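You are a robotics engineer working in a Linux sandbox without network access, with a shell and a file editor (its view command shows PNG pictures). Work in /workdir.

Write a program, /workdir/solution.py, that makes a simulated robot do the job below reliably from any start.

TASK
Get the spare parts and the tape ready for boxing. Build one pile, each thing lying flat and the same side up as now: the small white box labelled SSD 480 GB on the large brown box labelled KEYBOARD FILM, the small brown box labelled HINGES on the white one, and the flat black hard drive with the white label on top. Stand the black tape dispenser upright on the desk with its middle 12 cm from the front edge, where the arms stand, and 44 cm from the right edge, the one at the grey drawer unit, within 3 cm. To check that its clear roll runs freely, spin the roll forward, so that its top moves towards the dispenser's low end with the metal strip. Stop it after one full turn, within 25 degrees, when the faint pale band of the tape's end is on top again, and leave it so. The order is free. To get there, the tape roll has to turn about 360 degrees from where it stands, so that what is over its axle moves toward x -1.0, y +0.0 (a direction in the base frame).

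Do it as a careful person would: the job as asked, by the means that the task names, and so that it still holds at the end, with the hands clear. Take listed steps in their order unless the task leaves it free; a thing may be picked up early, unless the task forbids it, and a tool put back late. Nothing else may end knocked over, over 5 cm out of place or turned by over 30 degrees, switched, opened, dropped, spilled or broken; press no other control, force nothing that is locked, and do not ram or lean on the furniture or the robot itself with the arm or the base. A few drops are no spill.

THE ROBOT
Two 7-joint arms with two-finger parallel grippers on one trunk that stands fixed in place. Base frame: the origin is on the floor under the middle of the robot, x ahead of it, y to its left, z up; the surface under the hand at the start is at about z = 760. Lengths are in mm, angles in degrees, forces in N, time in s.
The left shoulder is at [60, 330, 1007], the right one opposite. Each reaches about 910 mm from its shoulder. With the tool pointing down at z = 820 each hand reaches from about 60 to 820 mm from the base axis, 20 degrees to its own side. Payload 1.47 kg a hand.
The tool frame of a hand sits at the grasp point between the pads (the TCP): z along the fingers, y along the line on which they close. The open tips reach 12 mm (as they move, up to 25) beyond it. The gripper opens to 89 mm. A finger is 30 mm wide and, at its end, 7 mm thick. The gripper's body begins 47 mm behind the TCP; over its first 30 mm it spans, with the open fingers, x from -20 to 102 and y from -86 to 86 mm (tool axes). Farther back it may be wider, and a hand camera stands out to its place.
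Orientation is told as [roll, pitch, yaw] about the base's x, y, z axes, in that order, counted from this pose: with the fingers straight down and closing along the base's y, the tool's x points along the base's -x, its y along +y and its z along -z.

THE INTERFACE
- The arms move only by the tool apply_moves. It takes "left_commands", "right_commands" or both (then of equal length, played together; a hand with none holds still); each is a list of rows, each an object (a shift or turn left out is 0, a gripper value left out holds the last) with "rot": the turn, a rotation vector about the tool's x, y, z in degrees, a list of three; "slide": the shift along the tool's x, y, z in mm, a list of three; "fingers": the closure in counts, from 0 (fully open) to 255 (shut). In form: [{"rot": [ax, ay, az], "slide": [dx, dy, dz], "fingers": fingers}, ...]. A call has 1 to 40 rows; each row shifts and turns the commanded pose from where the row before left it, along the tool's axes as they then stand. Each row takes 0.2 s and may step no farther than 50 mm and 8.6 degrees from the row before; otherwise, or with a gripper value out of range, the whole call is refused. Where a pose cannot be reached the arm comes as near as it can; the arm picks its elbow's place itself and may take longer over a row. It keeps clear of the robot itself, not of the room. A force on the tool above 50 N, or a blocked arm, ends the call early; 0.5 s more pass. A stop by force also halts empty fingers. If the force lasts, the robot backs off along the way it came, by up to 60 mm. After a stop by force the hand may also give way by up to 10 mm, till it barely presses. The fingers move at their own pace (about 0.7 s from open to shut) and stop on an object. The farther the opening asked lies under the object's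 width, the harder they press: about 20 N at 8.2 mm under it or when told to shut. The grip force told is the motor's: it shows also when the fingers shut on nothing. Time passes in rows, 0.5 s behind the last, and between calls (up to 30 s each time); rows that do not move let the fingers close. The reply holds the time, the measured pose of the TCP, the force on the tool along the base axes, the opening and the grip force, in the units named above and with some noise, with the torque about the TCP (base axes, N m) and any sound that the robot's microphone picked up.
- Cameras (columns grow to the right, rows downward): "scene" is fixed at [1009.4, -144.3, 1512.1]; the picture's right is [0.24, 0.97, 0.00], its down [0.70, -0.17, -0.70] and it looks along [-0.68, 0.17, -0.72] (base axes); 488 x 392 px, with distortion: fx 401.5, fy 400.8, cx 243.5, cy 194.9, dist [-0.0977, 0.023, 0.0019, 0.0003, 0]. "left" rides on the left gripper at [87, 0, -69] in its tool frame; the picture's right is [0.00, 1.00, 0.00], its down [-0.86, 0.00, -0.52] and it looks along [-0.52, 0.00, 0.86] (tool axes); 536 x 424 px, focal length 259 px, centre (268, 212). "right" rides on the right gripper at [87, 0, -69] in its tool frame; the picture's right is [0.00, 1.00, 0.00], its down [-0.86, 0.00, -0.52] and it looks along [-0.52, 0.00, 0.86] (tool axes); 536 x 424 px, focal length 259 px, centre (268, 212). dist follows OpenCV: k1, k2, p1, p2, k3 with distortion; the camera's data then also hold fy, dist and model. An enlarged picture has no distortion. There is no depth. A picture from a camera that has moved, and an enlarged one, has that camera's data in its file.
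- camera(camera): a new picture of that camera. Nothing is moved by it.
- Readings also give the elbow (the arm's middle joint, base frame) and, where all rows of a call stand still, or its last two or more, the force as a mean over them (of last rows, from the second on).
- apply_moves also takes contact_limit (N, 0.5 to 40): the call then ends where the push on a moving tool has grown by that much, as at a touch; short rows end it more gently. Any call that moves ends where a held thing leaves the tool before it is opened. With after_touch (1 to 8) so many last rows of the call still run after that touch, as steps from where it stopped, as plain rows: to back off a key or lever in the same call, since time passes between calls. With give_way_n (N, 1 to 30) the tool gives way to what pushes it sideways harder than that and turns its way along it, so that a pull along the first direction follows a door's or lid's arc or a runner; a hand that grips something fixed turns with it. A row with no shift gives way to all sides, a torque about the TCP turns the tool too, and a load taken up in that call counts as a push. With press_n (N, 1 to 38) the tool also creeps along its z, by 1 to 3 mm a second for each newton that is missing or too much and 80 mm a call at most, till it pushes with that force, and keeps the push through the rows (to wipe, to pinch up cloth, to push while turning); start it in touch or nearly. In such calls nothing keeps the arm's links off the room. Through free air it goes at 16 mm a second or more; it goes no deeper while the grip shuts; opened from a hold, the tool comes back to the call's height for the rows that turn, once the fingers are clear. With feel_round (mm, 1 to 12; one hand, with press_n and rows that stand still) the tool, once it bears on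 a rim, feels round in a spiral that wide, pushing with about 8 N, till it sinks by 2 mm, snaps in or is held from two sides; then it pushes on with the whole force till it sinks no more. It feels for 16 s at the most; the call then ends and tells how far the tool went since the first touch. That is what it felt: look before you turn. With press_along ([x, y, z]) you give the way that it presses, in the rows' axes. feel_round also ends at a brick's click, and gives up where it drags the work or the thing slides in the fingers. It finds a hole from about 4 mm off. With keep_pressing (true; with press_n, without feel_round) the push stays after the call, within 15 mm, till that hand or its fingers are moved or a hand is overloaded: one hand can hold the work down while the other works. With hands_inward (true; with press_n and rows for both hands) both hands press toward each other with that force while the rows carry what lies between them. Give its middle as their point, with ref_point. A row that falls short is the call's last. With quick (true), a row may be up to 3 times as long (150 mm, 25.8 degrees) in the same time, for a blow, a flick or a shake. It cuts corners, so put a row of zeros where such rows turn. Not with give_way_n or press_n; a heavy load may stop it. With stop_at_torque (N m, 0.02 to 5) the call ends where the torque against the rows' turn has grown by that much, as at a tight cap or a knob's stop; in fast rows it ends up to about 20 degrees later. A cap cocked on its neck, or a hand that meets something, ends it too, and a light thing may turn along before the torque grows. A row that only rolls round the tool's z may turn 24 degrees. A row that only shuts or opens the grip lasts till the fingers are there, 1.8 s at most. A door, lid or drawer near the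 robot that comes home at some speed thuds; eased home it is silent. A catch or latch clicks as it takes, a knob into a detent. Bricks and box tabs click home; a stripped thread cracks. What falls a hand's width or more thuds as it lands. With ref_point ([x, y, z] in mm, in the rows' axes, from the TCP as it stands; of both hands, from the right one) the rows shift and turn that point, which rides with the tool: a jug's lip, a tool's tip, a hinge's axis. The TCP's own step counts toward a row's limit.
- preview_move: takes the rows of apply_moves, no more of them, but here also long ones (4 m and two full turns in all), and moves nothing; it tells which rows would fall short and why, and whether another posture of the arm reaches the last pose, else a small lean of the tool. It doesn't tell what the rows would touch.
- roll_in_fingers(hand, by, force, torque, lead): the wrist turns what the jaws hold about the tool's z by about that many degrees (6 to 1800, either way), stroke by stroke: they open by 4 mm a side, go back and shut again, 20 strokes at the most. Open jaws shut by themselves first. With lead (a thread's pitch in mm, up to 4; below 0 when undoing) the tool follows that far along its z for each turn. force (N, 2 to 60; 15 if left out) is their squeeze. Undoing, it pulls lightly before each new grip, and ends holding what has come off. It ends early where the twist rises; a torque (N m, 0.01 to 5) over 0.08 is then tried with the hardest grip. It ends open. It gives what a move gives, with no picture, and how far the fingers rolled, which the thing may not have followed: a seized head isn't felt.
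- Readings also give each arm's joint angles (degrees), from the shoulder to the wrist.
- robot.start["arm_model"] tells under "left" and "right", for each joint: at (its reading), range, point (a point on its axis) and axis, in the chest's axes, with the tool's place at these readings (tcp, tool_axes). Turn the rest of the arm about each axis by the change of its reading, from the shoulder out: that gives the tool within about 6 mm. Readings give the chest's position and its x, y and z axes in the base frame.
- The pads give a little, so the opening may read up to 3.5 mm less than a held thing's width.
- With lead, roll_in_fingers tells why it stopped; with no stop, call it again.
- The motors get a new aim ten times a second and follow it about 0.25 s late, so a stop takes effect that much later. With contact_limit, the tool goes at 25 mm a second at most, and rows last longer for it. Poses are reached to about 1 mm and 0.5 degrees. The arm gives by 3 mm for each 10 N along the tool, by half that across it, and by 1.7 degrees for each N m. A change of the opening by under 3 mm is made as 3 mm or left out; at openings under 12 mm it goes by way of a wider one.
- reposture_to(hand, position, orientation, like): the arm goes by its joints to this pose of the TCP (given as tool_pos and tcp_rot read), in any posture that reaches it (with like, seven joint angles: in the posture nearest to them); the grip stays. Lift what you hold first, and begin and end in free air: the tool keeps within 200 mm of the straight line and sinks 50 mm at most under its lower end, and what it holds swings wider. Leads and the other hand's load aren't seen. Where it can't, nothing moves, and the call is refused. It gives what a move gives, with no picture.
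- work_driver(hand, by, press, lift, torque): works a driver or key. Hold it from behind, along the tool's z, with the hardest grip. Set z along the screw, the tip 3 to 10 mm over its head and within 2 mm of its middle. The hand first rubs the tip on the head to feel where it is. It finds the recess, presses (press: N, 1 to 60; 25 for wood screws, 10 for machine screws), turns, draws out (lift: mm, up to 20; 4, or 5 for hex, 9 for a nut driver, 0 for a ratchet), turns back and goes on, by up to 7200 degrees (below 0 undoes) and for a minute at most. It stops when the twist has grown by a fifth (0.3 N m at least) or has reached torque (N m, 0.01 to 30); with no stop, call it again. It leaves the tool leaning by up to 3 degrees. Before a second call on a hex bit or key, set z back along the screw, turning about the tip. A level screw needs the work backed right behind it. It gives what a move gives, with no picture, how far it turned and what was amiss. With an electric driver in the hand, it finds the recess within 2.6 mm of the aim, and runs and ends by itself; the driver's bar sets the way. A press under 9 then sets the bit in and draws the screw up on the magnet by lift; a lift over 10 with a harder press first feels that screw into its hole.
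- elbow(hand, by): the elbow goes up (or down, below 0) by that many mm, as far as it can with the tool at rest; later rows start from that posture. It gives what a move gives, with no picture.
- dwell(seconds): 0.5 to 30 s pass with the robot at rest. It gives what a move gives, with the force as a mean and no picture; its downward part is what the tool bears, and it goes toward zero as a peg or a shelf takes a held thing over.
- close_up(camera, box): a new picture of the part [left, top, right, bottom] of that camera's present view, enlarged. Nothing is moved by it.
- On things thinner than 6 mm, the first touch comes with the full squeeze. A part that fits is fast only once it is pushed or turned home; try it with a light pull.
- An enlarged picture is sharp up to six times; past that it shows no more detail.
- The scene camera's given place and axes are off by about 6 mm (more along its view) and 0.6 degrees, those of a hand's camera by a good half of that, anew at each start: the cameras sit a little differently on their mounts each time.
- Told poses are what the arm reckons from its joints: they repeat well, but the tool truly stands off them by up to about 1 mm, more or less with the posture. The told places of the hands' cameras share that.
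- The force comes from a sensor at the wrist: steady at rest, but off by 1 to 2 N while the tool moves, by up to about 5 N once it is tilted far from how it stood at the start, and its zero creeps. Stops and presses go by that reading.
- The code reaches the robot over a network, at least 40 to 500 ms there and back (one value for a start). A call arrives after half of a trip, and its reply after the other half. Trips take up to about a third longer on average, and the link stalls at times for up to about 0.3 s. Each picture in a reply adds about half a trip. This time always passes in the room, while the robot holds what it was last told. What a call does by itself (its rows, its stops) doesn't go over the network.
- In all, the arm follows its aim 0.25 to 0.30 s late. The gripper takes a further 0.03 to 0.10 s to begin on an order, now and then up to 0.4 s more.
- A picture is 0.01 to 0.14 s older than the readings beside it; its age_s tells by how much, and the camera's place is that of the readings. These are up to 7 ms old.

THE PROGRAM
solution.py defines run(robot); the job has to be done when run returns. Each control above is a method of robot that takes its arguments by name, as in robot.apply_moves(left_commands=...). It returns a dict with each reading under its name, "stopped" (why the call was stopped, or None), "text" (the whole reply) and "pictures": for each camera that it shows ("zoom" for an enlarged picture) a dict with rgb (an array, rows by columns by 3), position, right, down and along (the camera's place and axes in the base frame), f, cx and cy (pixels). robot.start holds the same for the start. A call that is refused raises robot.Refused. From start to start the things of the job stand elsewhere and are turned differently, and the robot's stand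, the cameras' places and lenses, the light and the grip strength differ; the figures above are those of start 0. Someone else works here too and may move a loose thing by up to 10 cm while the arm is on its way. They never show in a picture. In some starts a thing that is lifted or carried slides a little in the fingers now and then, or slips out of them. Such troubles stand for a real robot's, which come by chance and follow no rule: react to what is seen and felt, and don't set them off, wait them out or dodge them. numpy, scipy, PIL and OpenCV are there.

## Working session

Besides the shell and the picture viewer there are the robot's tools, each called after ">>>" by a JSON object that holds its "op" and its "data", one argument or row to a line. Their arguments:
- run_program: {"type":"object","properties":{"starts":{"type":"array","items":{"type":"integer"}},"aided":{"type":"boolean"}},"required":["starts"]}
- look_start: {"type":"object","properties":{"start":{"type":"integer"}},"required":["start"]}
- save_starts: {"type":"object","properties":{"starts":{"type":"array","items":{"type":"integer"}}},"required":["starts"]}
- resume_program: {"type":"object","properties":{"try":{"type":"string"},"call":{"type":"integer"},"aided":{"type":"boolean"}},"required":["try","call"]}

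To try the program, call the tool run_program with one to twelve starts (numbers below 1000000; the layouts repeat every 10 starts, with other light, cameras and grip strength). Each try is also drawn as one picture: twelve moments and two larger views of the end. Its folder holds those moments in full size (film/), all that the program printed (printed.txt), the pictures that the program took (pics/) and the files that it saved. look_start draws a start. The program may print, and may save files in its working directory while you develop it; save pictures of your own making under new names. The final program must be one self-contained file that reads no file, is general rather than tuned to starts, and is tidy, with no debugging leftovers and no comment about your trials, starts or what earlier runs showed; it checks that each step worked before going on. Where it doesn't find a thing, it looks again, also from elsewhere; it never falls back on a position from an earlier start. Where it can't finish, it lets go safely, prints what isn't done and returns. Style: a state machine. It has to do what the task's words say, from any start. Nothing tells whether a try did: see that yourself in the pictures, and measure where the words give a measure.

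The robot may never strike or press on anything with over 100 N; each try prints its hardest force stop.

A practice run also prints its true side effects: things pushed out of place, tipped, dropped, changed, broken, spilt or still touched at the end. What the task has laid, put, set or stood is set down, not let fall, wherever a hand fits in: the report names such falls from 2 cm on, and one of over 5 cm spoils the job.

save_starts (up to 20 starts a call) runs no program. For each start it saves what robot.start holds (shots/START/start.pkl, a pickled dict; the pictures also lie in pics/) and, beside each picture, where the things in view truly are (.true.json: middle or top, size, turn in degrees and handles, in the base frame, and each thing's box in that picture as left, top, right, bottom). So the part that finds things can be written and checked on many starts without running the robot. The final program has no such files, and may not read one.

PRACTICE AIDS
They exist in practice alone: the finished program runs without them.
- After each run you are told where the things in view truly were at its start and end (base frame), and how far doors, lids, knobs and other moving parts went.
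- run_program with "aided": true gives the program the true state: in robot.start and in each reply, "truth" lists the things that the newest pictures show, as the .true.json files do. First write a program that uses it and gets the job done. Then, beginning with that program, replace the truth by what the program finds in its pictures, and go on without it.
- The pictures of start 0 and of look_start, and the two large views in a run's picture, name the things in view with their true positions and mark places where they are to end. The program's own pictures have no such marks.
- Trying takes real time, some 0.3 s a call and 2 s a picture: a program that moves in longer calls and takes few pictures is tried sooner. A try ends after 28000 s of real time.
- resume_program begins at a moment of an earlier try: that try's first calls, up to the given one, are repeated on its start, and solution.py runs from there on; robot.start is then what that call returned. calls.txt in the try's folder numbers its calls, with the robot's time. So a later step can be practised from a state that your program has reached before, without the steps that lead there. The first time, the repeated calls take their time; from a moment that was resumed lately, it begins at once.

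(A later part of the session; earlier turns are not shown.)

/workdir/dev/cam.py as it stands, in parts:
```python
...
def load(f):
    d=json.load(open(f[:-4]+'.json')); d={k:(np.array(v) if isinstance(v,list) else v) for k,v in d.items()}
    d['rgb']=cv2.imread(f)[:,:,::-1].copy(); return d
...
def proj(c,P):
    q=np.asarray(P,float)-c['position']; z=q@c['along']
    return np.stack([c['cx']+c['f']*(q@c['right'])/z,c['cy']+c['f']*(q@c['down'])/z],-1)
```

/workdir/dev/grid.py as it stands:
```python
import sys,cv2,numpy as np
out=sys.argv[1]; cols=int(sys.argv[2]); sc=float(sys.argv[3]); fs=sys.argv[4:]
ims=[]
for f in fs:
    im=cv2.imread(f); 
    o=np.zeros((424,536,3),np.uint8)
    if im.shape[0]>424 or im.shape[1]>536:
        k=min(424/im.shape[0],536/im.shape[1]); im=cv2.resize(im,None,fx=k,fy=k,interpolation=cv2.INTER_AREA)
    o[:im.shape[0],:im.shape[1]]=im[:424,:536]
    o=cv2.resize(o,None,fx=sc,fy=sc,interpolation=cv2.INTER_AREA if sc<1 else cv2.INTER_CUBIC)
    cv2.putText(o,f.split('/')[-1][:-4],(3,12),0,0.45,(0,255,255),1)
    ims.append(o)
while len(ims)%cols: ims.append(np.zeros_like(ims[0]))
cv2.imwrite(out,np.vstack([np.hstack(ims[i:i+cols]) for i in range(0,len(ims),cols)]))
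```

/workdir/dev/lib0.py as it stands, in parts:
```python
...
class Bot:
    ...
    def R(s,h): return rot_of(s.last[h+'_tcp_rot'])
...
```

>>> {"op": "run_program", "data": {
  "starts": [20,21,22,23,24,25,26,27,28,29],
  "aided": true
}}

```text
start 20: the program ran to its end; ended at 57 s after 30 calls; force stops 0; side effects: none; picture: runs/006_start20/film.png
truly, at the start (base frame, mm): tape roll middle [598.0, -176.0, 828.0], turned to -0.0 degrees (shut 0.0, open 360.0); spares box middle [431.0, 209.0, 771.0], turned -176.0 degrees; spares box middle [443.0, -1.0, 782.0], turned -170.0 degrees; spares box middle [499.0, 322.0, 780.0], turned 166.0 degrees; hard drive middle [423.0, -326.0, 764.0], turned 79.0 degrees; tape dispenser middle [586.0, -176.0, 810.0], turned -90.0 degrees; bare desk edge top [475.0, -40.0, 760.0], turned -90.0 degrees; opened laptop middle [717.0, -543.0, 769.0], turned -100.0 degrees; laptop fan middle [699.0, -448.0, 772.0], turned to -0.0 degrees (shut 0.0, open 360.0); laptop lid middle [839.0, -565.0, 866.0], turned to 108.5 degrees (shut 0.0, open 130.0)
truly, at the end (base frame, mm): tape roll middle [598.0, -176.0, 828.0], turned to -0.0 degrees (shut 0.0, open 360.0); spares box middle [431.0, 209.0, 771.0], turned -176.0 degrees; spares box middle [443.0, -1.0, 782.0], turned -170.0 degrees; spares box middle [499.0, 322.0, 780.0], turned 166.0 degrees; hard drive middle [423.0, -326.0, 764.0], turned 79.0 degrees; tape dispenser middle [586.0, -176.0, 810.0], turned -90.0 degrees; bare desk edge top [475.0, -40.0, 760.0], turned -90.0 degrees; old toothbrush middle [760.0, -193.0, 773.0], turned 37.0 degrees; keyboard ribbon middle [818.0, -135.0, 772.0], its own corners [[768.0, -122.0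, 765.0], [768.0, -146.0, 769.0], [868.0, -149.0, 770.0], [870.0, -125.0, 770.0]], 100% lying open; touchpad bracket middle [748.0, 2.0, 762.0], turned -94.0 degrees; laptop fan middle [699.0, -448.0, 772.0], turned to -0.0 degrees (shut 0.0, open 360.0); woven work mat middle [873.0, -150.0, 761.0], turned -92.0 degrees; red precision screwdriver middle [841.0, -271.0, 769.0], turned 86.0 degrees; laptop top case middle [883.0, -121.0, 768.0], turned -93.0 degrees; orange precision screwdriver middle [859.0, -326.0, 768.0], turned 99.0 degrees; opened laptop middle [717.0, -543.0, 769.0], turned -100.0 degrees
truly, parts that move: tape roll turns from 0 (shut) to 360 (open) degrees: -0 at the start, -0 to -0 on the way, -0 at the end; laptop fan turns from 0 (shut) to 360 (open) degrees: -0 at the start, -0 to -0 on the way, -0 at the end; laptop lid turns from 0 (shut) to 130 (open) degrees: 108.5 at the start, 108.5 to 108.5 on the way, 108.5 at the end; top tower drawer slides from 0 (shut) to 95 (open) mm: 0 at the start, 0 to 0 on the way, 0 at the end; fourth tower drawer slides from 0 (shut) to 95 (open) mm: 0 at the start, 0 to 0 on the way, 0 at the end
SHORT left [ 380.  520. 1080.] 270 3.5930488446444095 None [9.0, -24.5, -31.7, 118.6, -12.4, 82.9, 70.9]

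start 21: the program ran to its end; ended at 55 s after 30 calls; force stops 0; side effects: none; picture: runs/006_start21/film.png
truly, at the start (base frame, mm): tape roll middle [577.0, -178.0, 828.0], turned to -0.0 degrees (shut 0.0, open 360.0); spares box middle [534.0, 331.0, 771.0], turned -159.0 degrees; spares box middle [593.0, -30.0, 782.0], turned 10.0 degrees; spares box middle [402.0, 328.0, 780.0], turned -74.0 degrees; hard drive middle [393.0, -190.0, 764.0], turned -120.0 degrees; tape dispenser middle [565.0, -178.0, 810.0], turned -90.0 degrees; bare desk edge top [475.0, -40.0, 760.0], turned -90.0 degrees; opened laptop middle [717.0, -543.0, 769.0], turned -100.0 degrees; laptop fan middle [699.0, -448.0, 772.0], turned to -0.0 degrees (shut 0.0, open 360.0); laptop lid middle [839.0, -565.0, 866.0], turned to 108.5 degrees (shut 0.0, open 130.0); microfibre cloth middle [718.0, 518.0, 763.0], its own corners [[629.0, 600.0, 763.0], [636.0, 434.0, 763.0], [802.0, 438.0, 763.0], [796.0, 604.0, 763.0]], 100% lying open; screw tray middle [813.0, 210.0, 776.0], turned -109.0 degrees
truly, at the end (base frame, mm): tape roll middle [577.0, -178.0, 828.0], turned to -0.0 degrees (shut 0.0, open 360.0); spares box middle [534.0, 331.0, 771.0], turned -159.0 degrees; spares box middle [593.0, -30.0, 782.0], turned 10.0 degrees; spares box middle [402.0, 328.0, 780.0], turned -74.0 degrees; hard drive middle [393.0, -190.0, 764.0], turned -120.0 degrees; tape dispenser middle [565.0, -178.0, 810.0], turned -90.0 degrees; old toothbrush middle [760.0, -193.0, 773.0], turned 37.0 degrees; keyboard ribbon middle [818.0, -135.0, 772.0], its own corners [[768.0, -122.0, 765.0], [768.0, -146.0, 769.0], [868.0, -149.0, 770.0], [870.0, -125.0, 770.0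]], 100% lying open; touchpad bracket middle [748.0, 2.0, 762.0], turned -94.0 degrees; laptop fan middle [699.0, -448.0, 772.0], turned to -0.0 degrees (shut 0.0, open 360.0); red precision screwdriver middle [841.0, -271.0, 769.0], turned 86.0 degrees; woven work mat middle [873.0, -150.0, 761.0], turned -92.0 degrees; laptop top case middle [883.0, -121.0, 768.0], turned -93.0 degrees; orange precision screwdriver middle [859.0, -326.0, 768.0], turned 99.0 degrees; opened laptop middle [717.0, -543.0, 769.0], turned -100.0 degrees
truly, parts that move: tape roll turns from 0 (shut) to 360 (open) degrees: -0 at the start, -0 to -0 on the way, -0 at the end; laptop fan turns from 0 (shut) to 360 (open) degrees: -0 at the start, -0 to -0 on the way, -0 at the end; laptop lid turns from 0 (shut) to 130 (open) degrees: 108.5 at the start, 108.5 to 108.5 on the way, 108.5 at the end; top tower drawer slides from 0 (shut) to 95 (open) mm: 0 at the start, 0 to 0 on the way, 0 at the end; fourth tower drawer slides from 0 (shut) to 95 (open) mm: 0 at the start, 0 to 0 on the way, 0 at the end; third tower drawer slides from 0 (shut) to 95 (open) mm: 0 at the start, 0 to 0 on the way, 0 at the end; second tower drawer slides from 0 (shut) to 95 (open) mm: 56 at the start, 56 to 56 on the way, 56 at the end

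start 22: the program ran to its end; ended at 59 s after 30 calls; force stops 0; side effects: none; picture: runs/006_start22/film.png
truly, at the start (base frame, mm): tape roll middle [616.0, -265.0, 828.0], turned to -0.0 degrees (shut 0.0, open 360.0); spares box middle [499.0, 329.0, 771.0], turned 27.0 degrees; spares box middle [584.0, -2.0, 782.0], turned -88.0 degrees; spares box middle [448.0, 82.0, 780.0], turned 111.0 degrees; hard drive middle [404.0, -213.0, 764.0], turned 47.0 degrees; tape dispenser middle [604.0, -265.0, 810.0], turned -90.0 degrees; bare desk edge top [475.0, -90.0, 760.0], turned -90.0 degrees; touchpad bracket middle [748.0, -48.0, 762.0], turned -94.0 degrees; screw tray middle [813.0, 160.0, 776.0], turned -109.0 degrees; vibration motor middle [836.0, 114.0, 767.0], turned -177.0 degrees
truly, at the end (base frame, mm): tape roll middle [616.0, -265.0, 828.0], turned to -0.0 degrees (shut 0.0, open 360.0); spares box middle [499.0, 329.0, 771.0], turned 27.0 degrees; spares box middle [584.0, -2.0, 782.0], turned -88.0 degrees; spares box middle [448.0, 82.0, 780.0], turned 111.0 degrees; hard drive middle [404.0, -213.0, 764.0], turned 47.0 degrees; tape dispenser middle [604.0, -265.0, 810.0], turned -90.0 degrees; bare desk edge top [475.0, -90.0, 760.0], turned -90.0 degrees; old toothbrush middle [760.0, -243.0, 773.0], turned 37.0 degrees; keyboard ribbon middle [818.0, -185.0, 772.0], its own corners [[768.0, -172.0, 765.0], [768.0, -196.0, 769.0], [868.0, -199.0, 770.0], [870.0, -175.0, 770.0]], 100% lying open; laptop fan middle [699.0, -498.0, 772.0], turned to -0.0 degrees (shut 0.0, open 360.0); touchpad bracket middle [748.0, -48.0, 762.0], turned -94.0 degrees; woven work mat middle [873.0, -200.0, 761.0], turned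 -92.0 degrees; laptop top case middle [883.0, -171.0, 768.0], turned -93.0 degrees; opened laptop middle [717.0, -593.0, 769.0], turned -100.0 degrees
truly, parts that move: tape roll turns from 0 (shut) to 360 (open) degrees: -0 at the start, -0 to -0 on the way, -0 at the end; laptop fan turns from 0 (shut) to 360 (open) degrees: -0 at the start, -0 to -0 on the way, -0 at the end; fourth tower drawer slides from 0 (shut) to 95 (open) mm: 0 at the start, 0 to 0 on the way, 0 at the end; third tower drawer slides from 0 (shut) to 95 (open) mm: 0 at the start, 0 to 0 on the way, 0 at the end; laptop lid turns from 0 (shut) to 130 (open) degrees: 108.5 at the start, 108.5 to 108.5 on the way, 108.5 at the end

start 23: the program ran to its end; ended at 48 s after 30 calls; force stops 0; side effects: none; picture: runs/006_start23/film.png
truly, at the start (base frame, mm): tape roll middle [616.0, -197.0, 828.0], turned to -0.0 degrees (shut 0.0, open 360.0); spares box middle [580.0, 377.0, 771.0], turned -53.0 degrees; spares box middle [597.0, 26.0, 782.0], turned 172.0 degrees; spares box middle [432.0, 144.0, 780.0], turned 98.0 degrees; hard drive middle [481.0, -191.0, 764.0], turned -15.0 degrees; tape dispenser middle [604.0, -197.0, 810.0], turned -90.0 degrees; bare desk edge top [525.0, -40.0, 760.0], turned -90.0 degrees; old toothbrush middle [810.0, -193.0, 773.0], turned 37.0 degrees
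truly, at the end (base frame, mm): tape roll middle [616.0, -197.0, 828.0], turned to -0.0 degrees (shut 0.0, open 360.0); spares box middle [580.0, 377.0, 771.0], turned -53.0 degrees; spares box middle [597.0, 26.0, 782.0], turned 172.0 degrees; spares box middle [432.0, 144.0, 780.0], turned 98.0 degrees; hard drive middle [481.0, -191.0, 764.0], turned -15.0 degrees; tape dispenser middle [604.0, -197.0, 810.0], turned -90.0 degrees; bare desk edge top [525.0, -40.0, 760.0], turned -90.0 degrees; old toothbrush middle [810.0, -193.0, 773.0], turned 37.0 degrees; keyboard ribbon middle [868.0, -135.0, 772.0], its own corners [[818.0, -122.0, 765.0], [818.0, -146.0, 769.0], [918.0, -149.0, 770.0], [920.0, -125.0, 770.0]], 100% lying open; touchpad bracket middle [798.0, 2.0, 762.0], turned -94.0 degrees; woven work mat middle [923.0, -150.0, 761.0], turned -92.0 degrees; laptop top case middle [933.0, -121.0, 768.0], turned -93.0 degrees; opened laptop middle [767.0, -543.0, 769.0], turned -100.0 degrees
truly, parts that move: tape roll turns from 0 (shut) to 360 (open) degrees: -0 at the start, -0 to -0 on the way, -0 at the end; top tower drawer slides from 0 (shut) to 95 (open) mm: 0 at the start, 0 to 0 on the way, 0 at the end; laptop fan turns from 0 (shut) to 360 (open) degrees: -0 at the start, -0 to -0 on the way, -0 at the end; laptop lid turns from 0 (shut) to 130 (open) degrees: 108.5 at the start, 108.5 to 108.5 on the way, 108.5 at the end

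start 24: the program ran to its end; ended at 63 s after 30 calls; force stops 0; side effects: none; picture: runs/006_start24/film.png
truly, at the start (base frame, mm): tape roll middle [709.0, -230.0, 828.0], turned to -0.0 degrees (shut 0.0, open 360.0); spares box middle [637.0, 337.0, 771.0], turned -11.0 degrees; spares box middle [548.0, -30.0, 782.0], turned 83.0 degrees; spares box middle [588.0, 182.0, 780.0], turned 145.0 degrees; hard drive middle [537.0, -220.0, 764.0], turned 156.0 degrees; tape dispenser middle [697.0, -230.0, 810.0], turned -90.0 degrees
truly, at the end (base frame, mm): tape roll middle [709.0, -230.0, 828.0], turned to -0.0 degrees (shut 0.0, open 360.0); spares box middle [637.0, 337.0, 771.0], turned -11.0 degrees; spares box middle [548.0, -30.0, 782.0], turned 83.0 degrees; spares box middle [588.0, 182.0, 780.0], turned 145.0 degrees; hard drive middle [537.0, -220.0, 764.0], turned 156.0 degrees; tape dispenser middle [697.0, -230.0, 810.0], turned -90.0 degrees; bare desk edge top [575.0, -40.0, 760.0], turned -90.0 degrees; old toothbrush middle [860.0, -193.0, 773.0], turned 37.0 degrees; laptop fan middle [799.0, -448.0, 772.0], turned to -0.0 degrees (shut 0.0, open 360.0); keyboard ribbon middle [918.0, -135.0, 772.0], its own corners [[868.0, -122.0, 765.0], [868.0, -146.0, 769.0], [968.0, -149.0, 770.0], [970.0, -125.0, 770.0]], 100% lying open; red precision screwdriver middle [941.0, -271.0, 769.0], turned 86.0 degrees; touchpad bracket middle [848.0, 2.0, 762.0], turned -94.0 degrees; woven work mat middle [973.0, -150.0, 761.0], turned -92.0 degrees; orange precision screwdriver middle [959.0, -326.0, 768.0], turned 99.0 degrees; laptop top case middle [983.0, -121.0, 768.0], turned -93.0 degrees; opened laptop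 middle [817.0, -543.0, 769.0], turned -100.0 degrees
truly, parts that move: tape roll turns from 0 (shut) to 360 (open) degrees: -0 at the start, -0 to -0 on the way, -0 at the end; laptop fan turns from 0 (shut) to 360 (open) degrees: -0 at the start, -0 to -0 on the way, -0 at the end
SHORT left [ 380.  520. 1080.] 270 3.4190641994558124 None [-2.7, -23.4, -22.7, 119.7, -8.6, 81.9, 68.0]

start 25: the program ran to its end; ended at 52 s after 30 calls; force stops 0; side effects: none; picture: runs/006_start25/film.png
truly, at the start (base frame, mm): tape roll middle [710.0, -157.0, 828.0], turned to -0.0 degrees (shut 0.0, open 360.0); spares box middle [522.0, 332.0, 771.0], turned 151.0 degrees; spares box middle [693.0, 28.0, 782.0], turned 67.0 degrees; spares box middle [519.0, 77.0, 780.0], turned -133.0 degrees; hard drive middle [550.0, -199.0, 764.0], turned 165.0 degrees; tape dispenser middle [698.0, -157.0, 810.0], turned -90.0 degrees; bare desk edge top [575.0, -40.0, 760.0], turned -90.0 degrees
truly, at the end (base frame, mm): tape roll middle [710.0, -157.0, 828.0], turned to -0.0 degrees (shut 0.0, open 360.0); spares box middle [522.0, 332.0, 771.0], turned 151.0 degrees; spares box middle [693.0, 28.0, 782.0], turned 67.0 degrees; spares box middle [519.0, 77.0, 780.0], turned -133.0 degrees; hard drive middle [550.0, -199.0, 764.0], turned 165.0 degrees; tape dispenser middle [698.0, -157.0, 810.0], turned -90.0 degrees; bare desk edge top [575.0, -40.0, 760.0], turned -90.0 degrees; old toothbrush middle [860.0, -193.0, 773.0], turned 37.0 degrees; keyboard ribbon middle [918.0, -135.0, 772.0], its own corners [[868.0, -122.0, 765.0], [868.0, -146.0, 769.0], [968.0, -149.0, 770.0], [970.0, -125.0, 770.0]], 100% lying open; touchpad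 bracket middle [848.0, 2.0, 762.0], turned -94.0 degrees; woven work mat middle [973.0, -150.0, 761.0], turned -92.0 degrees; laptop top case middle [983.0, -121.0, 768.0], turned -93.0 degrees; laptop fan middle [799.0, -448.0, 772.0], turned to -0.0 degrees (shut 0.0, open 360.0); opened laptop middle [817.0, -543.0, 769.0], turned -100.0 degrees
truly, parts that move: tape roll turns from 0 (shut) to 360 (open) degrees: -0 at the start, -0 to -0 on the way, -0 at the end; laptop fan turns from 0 (shut) to 360 (open) degrees: -0 at the start, -0 to -0 on the way, -0 at the end

start 26: the program ran to its end; ended at 53 s after 30 calls; force stops 0; side effects: none; picture: runs/006_start26/film.png
truly, at the start (base frame, mm): tape roll middle [669.0, -275.0, 828.0], turned to -0.0 degrees (shut 0.0, open 360.0); spares box middle [626.0, 235.0, 771.0], turned -53.0 degrees; spares box middle [601.0, 30.0, 782.0], turned 35.0 degrees; spares box middle [465.0, 220.0, 780.0], turned 41.0 degrees; hard drive middle [468.0, -224.0, 764.0], turned 57.0 degrees; tape dispenser middle [657.0, -275.0, 810.0], turned -90.0 degrees; bare desk edge top [525.0, -90.0, 760.0], turned -90.0 degrees
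truly, at the end (base frame, mm): tape roll middle [669.0, -275.0, 828.0], turned to -0.0 degrees (shut 0.0, open 360.0); spares box middle [626.0, 235.0, 771.0], turned -53.0 degrees; spares box middle [601.0, 30.0, 782.0], turned 35.0 degrees; spares box middle [465.0, 220.0, 780.0], turned 41.0 degrees; hard drive middle [468.0, -224.0, 764.0], turned 57.0 degrees; tape dispenser middle [657.0, -275.0, 810.0], turned -90.0 degrees; bare desk edge top [525.0, -90.0, 760.0], turned -90.0 degrees; old toothbrush middle [810.0, -243.0, 773.0], turned 37.0 degrees; keyboard ribbon middle [868.0, -185.0, 772.0], its own corners [[818.0, -172.0, 765.0], [818.0, -196.0, 769.0], [918.0, -199.0, 770.0], [920.0, -175.0, 770.0]], 100% lying open; laptop fan middle [749.0, -498.0, 772.0], turned to -0.0 degrees (shut 0.0, open 360.0); touchpad bracket middle [798.0, -48.0, 762.0], turned -94.0 degrees; woven work mat middle [923.0, -200.0, 761.0], turned -92.0 degrees; laptop top case middle [933.0, -171.0, 768.0], turned -93.0 degrees; opened laptop middle [767.0, -593.0, 769.0], turned -100.0 degrees
truly, parts that move: tape roll turns from 0 (shut) to 360 (open) degrees: -0 at the start, -0 to -0 on the way, -0 at the end; top tower drawer slides from 0 (shut) to 95 (open) mm: 0 at the start, 0 to 0 on the way, 0 at the end; laptop fan turns from 0 (shut) to 360 (open) degrees: -0 at the start, -0 to -0 on the way, -0 at the end; laptop lid turns from 0 (shut) to 130 (open) degrees: 108.5 at the start, 108.5 to 108.5 on the way, 108.5 at the end

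start 27: the program ran to its end; ended at 53 s after 30 calls; force stops 0; side effects: none; picture: runs/006_start27/film.png
truly, at the start (base frame, mm): tape roll middle [605.0, -186.0, 828.0], turned to -0.0 degrees (shut 0.0, open 360.0); spares box middle [515.0, 426.0, 771.0], turned 54.0 degrees; spares box middle [588.0, 119.0, 782.0], turned -19.0 degrees; spares box middle [402.0, 122.0, 780.0], turned 30.0 degrees; hard drive middle [456.0, -137.0, 764.0], turned -17.0 degrees; tape dispenser middle [593.0, -186.0, 810.0], turned -90.0 degrees; bare desk edge top [475.0, 10.0, 760.0], turned -90.0 degrees; old toothbrush middle [760.0, -143.0, 773.0], turned 37.0 degrees; laptop fan middle [699.0, -398.0, 772.0], turned to -0.0 degrees (shut 0.0, open 360.0)
truly, at the end (base frame, mm): tape roll middle [605.0, -186.0, 828.0], turned to -0.0 degrees (shut 0.0, open 360.0); spares box middle [515.0, 426.0, 771.0], turned 54.0 degrees; spares box middle [588.0, 119.0, 782.0], turned -19.0 degrees; spares box middle [402.0, 122.0, 780.0], turned 30.0 degrees; hard drive middle [456.0, -137.0, 764.0], turned -17.0 degrees; tape dispenser middle [593.0, -186.0, 810.0], turned -90.0 degrees; bare desk edge top [475.0, 10.0, 760.0], turned -90.0 degrees; old toothbrush middle [760.0, -143.0, 773.0], turned 37.0 degrees; laptop fan middle [699.0, -398.0, 772.0], turned to -0.0 degrees (shut 0.0, open 360.0); keyboard ribbon middle [818.0, -85.0, 772.0], its own corners [[768.0, -72.0, 765.0], [768.0, -96.0, 769.0], [868.0, -99.0, 770.0], [870.0, -75.0, 770.0]], 100% lying open; red precision screwdriver middle [841.0, -221.0, 769.0], turned 86.0 degrees; touchpad bracket middle [748.0, 52.0, 762.0], turned -94.0 degrees; orange precision screwdriver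 middle [859.0, -276.0, 768.0], turned 99.0 degrees; woven work mat middle [873.0, -100.0, 761.0], turned -92.0 degrees; laptop top case middle [883.0, -71.0, 768.0], turned -93.0 degrees; opened laptop middle [717.0, -493.0, 769.0], turned -100.0 degrees
truly, parts that move: tape roll turns from 0 (shut) to 360 (open) degrees: -0 at the start, -0 to -0 on the way, -0 at the end; laptop fan turns from 0 (shut) to 360 (open) degrees: -0 at the start, -0 to -0 on the way, -0 at the end; top tower drawer slides from 0 (shut) to 95 (open) mm: 0 at the start, 0 to 0 on the way, 0 at the end; fourth tower drawer slides from 0 (shut) to 95 (open) mm: 0 at the start, 0 to 0 on the way, 0 at the end; laptop lid turns from 0 (shut) to 130 (open) degrees: 108.5 at the start, 108.5 to 108.5 on the way, 108.5 at the end

start 28: the program ran to its end; ended at 65 s after 30 calls; force stops 0; side effects: none; picture: runs/006_start28/film.png
truly, at the start (base frame, mm): tape roll middle [585.0, -186.0, 828.0], turned to -0.0 degrees (shut 0.0, open 360.0); spares box middle [574.0, 466.0, 771.0], turned 83.0 degrees; spares box middle [580.0, 50.0, 782.0], turned -90.0 degrees; spares box middle [432.0, 82.0, 780.0], turned 61.0 degrees; hard drive middle [395.0, -129.0, 764.0], turned -146.0 degrees; tape dispenser middle [573.0, -186.0, 810.0], turned -90.0 degrees; bare desk edge top [475.0, 10.0, 760.0], turned -90.0 degrees; old toothbrush middle [760.0, -143.0, 773.0], turned 37.0 degrees; laptop fan middle [699.0, -398.0, 772.0], turned to -0.0 degrees (shut 0.0, open 360.0); keyboard ribbon middle [818.0, -85.0, 772.0], its own corners [[768.0, -72.0, 765.0], [768.0, -96.0, 769.0], [868.0, -99.0, 770.0], [870.0, -75.0, 770.0]], 100% lying open; screw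 tray middle [813.0, 260.0, 776.0], turned -109.0 degrees; touchpad bracket middle [748.0, 52.0, 762.0], turned -94.0 degrees; vibration motor middle [836.0, 214.0, 767.0], turned -177.0 degrees
truly, at the end (base frame, mm): tape roll middle [585.0, -186.0, 828.0], turned to -0.0 degrees (shut 0.0, open 360.0); spares box middle [574.0, 466.0, 771.0], turned 83.0 degrees; spares box middle [580.0, 50.0, 782.0], turned -90.0 degrees; spares box middle [432.0, 82.0, 780.0], turned 61.0 degrees; hard drive middle [395.0, -129.0, 764.0], turned -146.0 degrees; tape dispenser middle [573.0, -186.0, 810.0], turned -90.0 degrees; bare desk edge top [475.0, 10.0, 760.0], turned -90.0 degrees; old toothbrush middle [760.0, -143.0, 773.0], turned 37.0 degrees; laptop fan middle [699.0, -398.0, 772.0], turned to -0.0 degrees (shut 0.0, open 360.0); keyboard ribbon middle [818.0, -85.0, 772.0], its own corners [[768.0, -72.0, 765.0], [768.0, -96.0, 769.0], [868.0, -99.0, 770.0], [870.0, -75.0, 770.0]], 100% lying open; red precision screwdriver middle [841.0, -221.0, 769.0], turned 86.0 degrees; touchpad bracket middle [748.0, 52.0, 762.0], turned -94.0 degrees; woven work mat middle [873.0, -100.0, 761.0], turned -92.0 degrees; laptop top case middle [883.0, -71.0, 768.0], turned -93.0 degrees; opened laptop middle [717.0, -493.0, 769.0], turned -100.0 degrees
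truly, parts that move: tape roll turns from 0 (shut) to 360 (open) degrees: -0 at the start, -0 to -0 on the way, -0 at the end; laptop fan turns from 0 (shut) to 360 (open) degrees: -0 at the start, -0 to -0 on the way, -0 at the end; top tower drawer slides from 0 (shut) to 95 (open) mm: 0 at the start, 0 to 0 on the way, 0 at the end; fourth tower drawer slides from 0 (shut) to 95 (open) mm: 0 at the start, 0 to 0 on the way, 0 at the end; laptop lid turns from 0 (shut) to 130 (open) degrees: 108.5 at the start, 108.5 to 108.5 on the way, 108.5 at the end

start 29: the program ran to its end; ended at 67 s after 30 calls; force stops 0; side effects: none; picture: runs/006_start29/film.png
truly, at the start (base frame, mm): tape roll middle [534.0, -187.0, 828.0], turned to -0.0 degrees (shut 0.0, open 360.0); spares box middle [649.0, 316.0, 771.0], turned 91.0 degrees; spares box middle [642.0, 43.0, 782.0], turned 93.0 degrees; spares box middle [537.0, 378.0, 780.0], turned 25.0 degrees; hard drive middle [492.0, 53.0, 764.0], turned 172.0 degrees; tape dispenser middle [522.0, -187.0, 810.0], turned -90.0 degrees; bare desk edge top [525.0, -40.0, 760.0], turned -90.0 degrees; old toothbrush middle [810.0, -193.0, 773.0], turned 37.0 degrees; touchpad bracket middle [798.0, 2.0, 762.0], turned -94.0 degrees
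truly, at the end (base frame, mm): tape roll middle [534.0, -187.0, 828.0], turned to -0.0 degrees (shut 0.0, open 360.0); spares box middle [649.0, 316.0, 771.0], turned 91.0 degrees; spares box middle [642.0, 43.0, 782.0], turned 93.0 degrees; spares box middle [537.0, 378.0, 780.0], turned 25.0 degrees; hard drive middle [492.0, 53.0, 764.0], turned 172.0 degrees; tape dispenser middle [522.0, -187.0, 810.0], turned -90.0 degrees; bare desk edge top [525.0, -40.0, 760.0], turned -90.0 degrees; old toothbrush middle [810.0, -193.0, 773.0], turned 37.0 degrees; touchpad bracket middle [798.0, 2.0, 762.0], turned -94.0 degrees; laptop fan middle [749.0, -448.0, 772.0], turned to -0.0 degrees (shut 0.0, open 360.0); keyboard ribbon middle [868.0, -135.0, 772.0], its own corners [[818.0, -122.0, 765.0], [818.0, -146.0, 769.0], [918.0, -149.0, 770.0], [920.0, -125.0, 770.0]], 100% lying open
truly, parts that move: tape roll turns from 0 (shut) to 360 (open) degrees: -0 at the start, -0 to -0 on the way, -0 at the end; top tower drawer slides from 0 (shut) to 95 (open) mm: 0 at the start, 0 to 0 on the way, 0 at the end; fourth tower drawer slides from 0 (shut) to 95 (open) mm: 0 at the start, 0 to 0 on the way, 0 at the end; laptop fan turns from 0 (shut) to 360 (open) degrees: -0 at the start, -0 to -0 on the way, -0 at the end; laptop lid turns from 0 (shut) to 130 (open) degrees: 108.5 at the start, 108.5 to 108.5 on the way, 108.5 at the end
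```

```bash
cd /workdir; ls runs/006_start20; mkdir -p data; for s in 20 21 22 23 24 25 26 27 28 29; do cp runs/006_start$s/views.pkl data/v$s.pkl; done; python3 dev/grid.py dev/g.png 4 0.7 $(ls runs/006_start25/pics/*.png | grep -v /000_)
```

```text
calls.txt
film
film.png
pics
printed.txt
solution.py
views.pkl
```

View /workdir/dev/g.png

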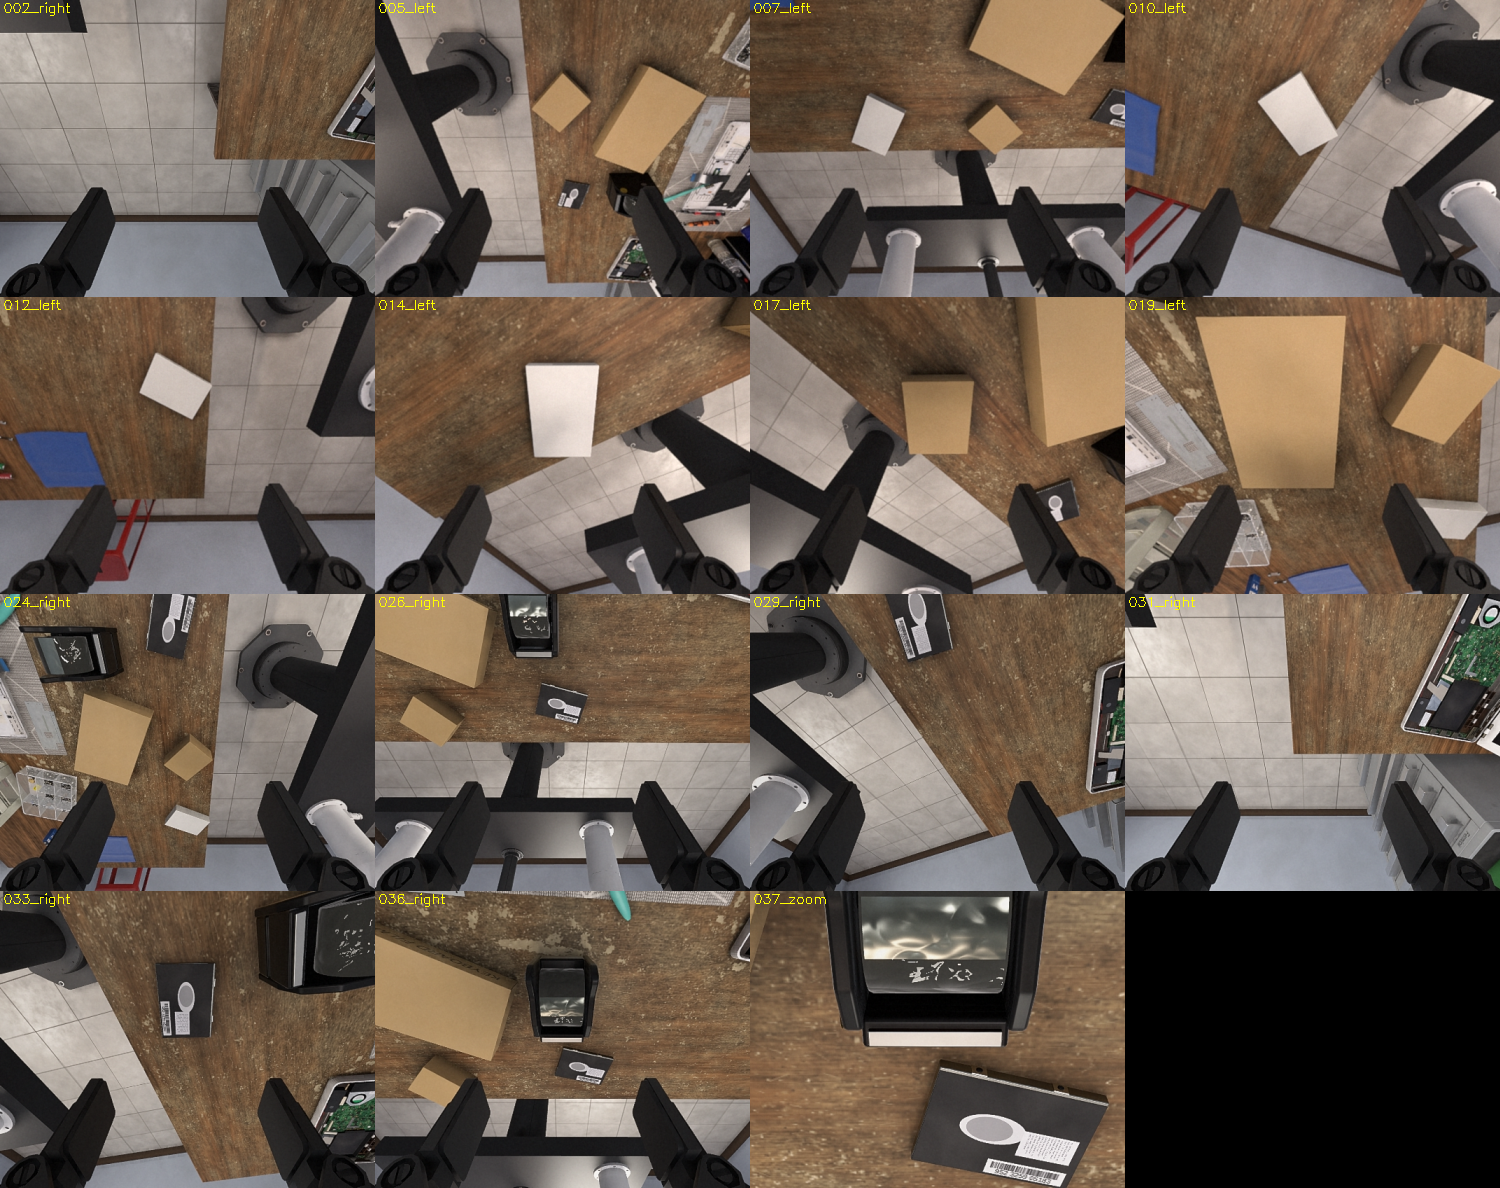

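```bash
cd /workdir; cat > dev/stats.py <<'E'
import pickle,numpy as np,cv2,sys
sys.path.insert(0,'dev'); from cam import *
def feats(rgb):
    g=np.log(cv2.GaussianBlur(rgb.astype(np.float32),(0,0),0.8)+8)
    L=g.mean(2); hp=L-cv2.GaussianBlur(L,(0,0),2.5)
    return np.dstack([L,g[...,0]-g[...,2],g[...,1]-(g[...,0]+g[...,2])/2,cv2.GaussianBlur(np.abs(hp),(0,0),2)])
def samp(c,F,P):
    q=(P-c['position'])@c['along']; uv=proj(c,P); ok=(q>0)&(uv[:,0]>3)&(uv[:,0]<532)&(uv[:,1]>3)&(uv[:,1]<250)
    if ok.mean()<0.2: return None
    uv=uv[ok].astype(int); return np.median(F[uv[:,1],uv[:,0]],0)
for s in range(20,30):
    V=pickle.load(open(f'data/v{s}.pkl','rb'))
    T={}
    for v in V:
        for t in v['truth'] or []: T[(t['name'],t.get('size',[0])[0])]=t
    fr=[t for k,t in T.items() if k[0]=='bare desk edge'][0]['top'][0]-120
    for h in('left','right'):
        out={}
        for v in V:
            if v['hand']!=h or v['tag']=='band': continue
            F=feats(v['pic']['rgb']); c=v['pic']
            g=np.stack(np.meshgrid(np.arange(fr+10,fr+280,10),np.arange(c['position'][1]-200,c['position'][1]+200,10),[760]),-1).reshape(-1,3); g=g[(g[:,1]>-680)&(g[:,1]<600)]
            d=samp(c,F,g)
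            if d is None: continue
            out.setdefault('desk',[]).append(d)
            g[:,0]=fr-15-(g[:,0]-fr)/4; f=samp(c,F,g)
            if f is not None: out.setdefault('floor',[]).append(f)
            for k,t in T.items():
                if k[0] in('spares box','hard drive'):
                    a=np.radians(t['yaw']); R=np.array([[np.cos(a),-np.sin(a)],[np.sin(a),np.cos(a)]])
                    q=np.stack(np.meshgrid(np.linspace(-.4,.4,9),np.linspace(-.4,.4,9)),-1).reshape(-1,2)*t['size'][:2]
                    P=np.c_[q@R.T+t['centre'][:2],np.full(len(q),t['foot_top_z'][1])]; f=samp(c,F,P)
                    if f is not None: out.setdefault(int(k[1]),[]).append(f)
        d=np.median(out['desk'],0)
        print(s,h[0],'desk',np.round(d,2),'Lrng %.2f'%np.ptp(np.array(out['desk'])[:,0]),*[f"{k}:{np.round(np.median(out[k],0)-d*[1,1,1,0],2)[:2]}t{np.median(out[k],0)[3]/d[3]:.2f}" for k in ('floor',200,90,120,70) if k in out])
E
python3 dev/stats.py
```

```text
20 l desk [4.59 0.58 0.06 0.03] Lrng 0.32 floor:[ 0.45 -0.41]t0.37 200:[ 0.52 -0.01]t0.12 90:[0.3  0.03]t0.18 120:[ 0.82 -0.45]t0.10
20 r desk [4.52 0.54 0.05 0.04] Lrng 0.19 floor:[ 0.7  -0.45]t0.22 200:[0.5 0. ]t0.08 120:[ 0.91 -0.44]t0.07 70:[-0.44 -0.46]t2.03
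21 l desk [4.45 0.55 0.04 0.04] Lrng 0.23 floor:[ 0.37 -0.35]t0.29 200:[0.52 0.01]t0.08 90:[0.4  0.05]t0.09 120:[ 0.77 -0.45]t0.07 70:[-0.43 -0.44]t5.83
21 r desk [4.48 0.43 0.03 0.04] Lrng 0.14 floor:[ 0.66 -0.39]t0.31 200:[0.43 0.02]t0.10 70:[-0.36 -0.44]t2.70
22 l desk [4.49 0.5  0.04 0.04] Lrng 0.52 floor:[ 0.53 -0.4 ]t0.29 200:[0.45 0.  ]t0.11 90:[0.41 0.03]t0.13 120:[ 0.77 -0.46]t0.09 70:[-0.09 -0.48]t6.16
22 r desk [4.47 0.52 0.06 0.04] Lrng 0.11 floor:[ 0.76 -0.41]t0.24 200:[0.48 0.  ]t0.06 90:[0.42 0.03]t0.10 70:[-0.46 -0.47]t2.81
23 l desk [4.57 0.5  0.05 0.03] Lrng 0.24 floor:[ 0.59 -0.4 ]t0.40 200:[0.55 0.  ]t0.05 90:[0.47 0.01]t0.06 120:[ 0.79 -0.44]t0.05 70:[-0.15 -0.47]t5.42
23 r desk [4.53 0.48 0.03 0.04] Lrng 0.19 floor:[ 0.91 -0.4 ]t0.29 200:[0.56 0.02]t0.08 90:[0.5  0.03]t0.12 70:[-0.45 -0.46]t3.37
24 l desk [4.68 0.48 0.02 0.03] Lrng 0.55 floor:[ 0.38 -0.42]t0.58 200:[ 0.61 -0.  ]t0.08 90:[0.49 0.03]t0.10 120:[ 0.81 -0.44]t0.07 70:[-0.31 -0.46]t4.32
24 r desk [4.3  0.54 0.02 0.04] Lrng 0.31 floor:[ 0.78 -0.43]t0.38 200:[0.59 0.  ]t0.08 90:[0.46 0.05]t0.23 70:[-0.49 -0.47]t1.96
25 l desk [4.57 0.55 0.02 0.03] Lrng 0.46 floor:[ 0.39 -0.41]t0.57 200:[ 0.47 -0.01]t0.16 90:[0.42 0.01]t0.20 120:[ 0.75 -0.45]t0.13 70:[-0.49 -0.46]t3.33
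25 r desk [4.5  0.51 0.03 0.04] Lrng 0.25 floor:[ 0.6  -0.41]t0.38 200:[0.5 0. ]t0.10 90:[0.44 0.03]t0.13 70:[-0.45 -0.47]t2.36
26 l desk [4.52 0.44 0.06 0.02] Lrng 0.27 floor:[ 0.47 -0.43]t0.48 200:[ 0.46 -0.  ]t0.09 90:[0.37 0.01]t0.12 120:[ 0.84 -0.44]t0.08 70:[ 0.29 -0.47]t6.41
26 r desk [4.44 0.57 0.02 0.04] Lrng 0.15 floor:[ 0.76 -0.46]t0.29 200:[0.52 0.02]t0.08 90:[0.45 0.04]t0.16 120:[ 0.92 -0.45]t0.06 70:[-0.43 -0.45]t3.35
27 l desk [4.38 0.48 0.03 0.03] Lrng 0.31 floor:[ 0.68 -0.42]t0.34 200:[0.43 0.01]t0.17 90:[0.45 0.02]t0.21 120:[ 0.67 -0.46]t0.16 70:[-0.31 -0.47]t4.84
27 r desk [4.41 0.44 0.02 0.04] Lrng 0.18 floor:[ 0.82 -0.44]t0.33 200:[0.5  0.03]t0.13 90:[0.53 0.05]t0.16 70:[-0.41 -0.44]t2.56
28 l desk [4.55 0.46 0.05 0.03] Lrng 0.54 floor:[ 0.43 -0.37]t0.43 200:[ 0.48 -0.01]t0.16 90:[0.46 0.02]t0.18 120:[ 0.59 -0.45]t0.16 70:[-0.14 -0.46]t5.56
28 r desk [4.42 0.49 0.04 0.03] Lrng 0.10 floor:[ 0.65 -0.38]t0.41 200:[0.5 0. ]t0.17 90:[0.5  0.04]t0.22 70:[-0.3  -0.45]t2.68
29 l desk [4.49 0.59 0.04 0.03] Lrng 0.33 floor:[ 0.62 -0.43]t0.41 200:[0.5  0.01]t0.08 90:[0.27 0.01]t0.11 120:[ 0.78 -0.47]t0.06 70:[-0.43 -0.46]t3.79
29 r desk [4.39 0.67 0.05 0.03] Lrng 0.21 floor:[ 0.82 -0.44]t0.53 200:[0.46 0.01]t0.15 70:[-0.43 -0.47]t3.82
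```

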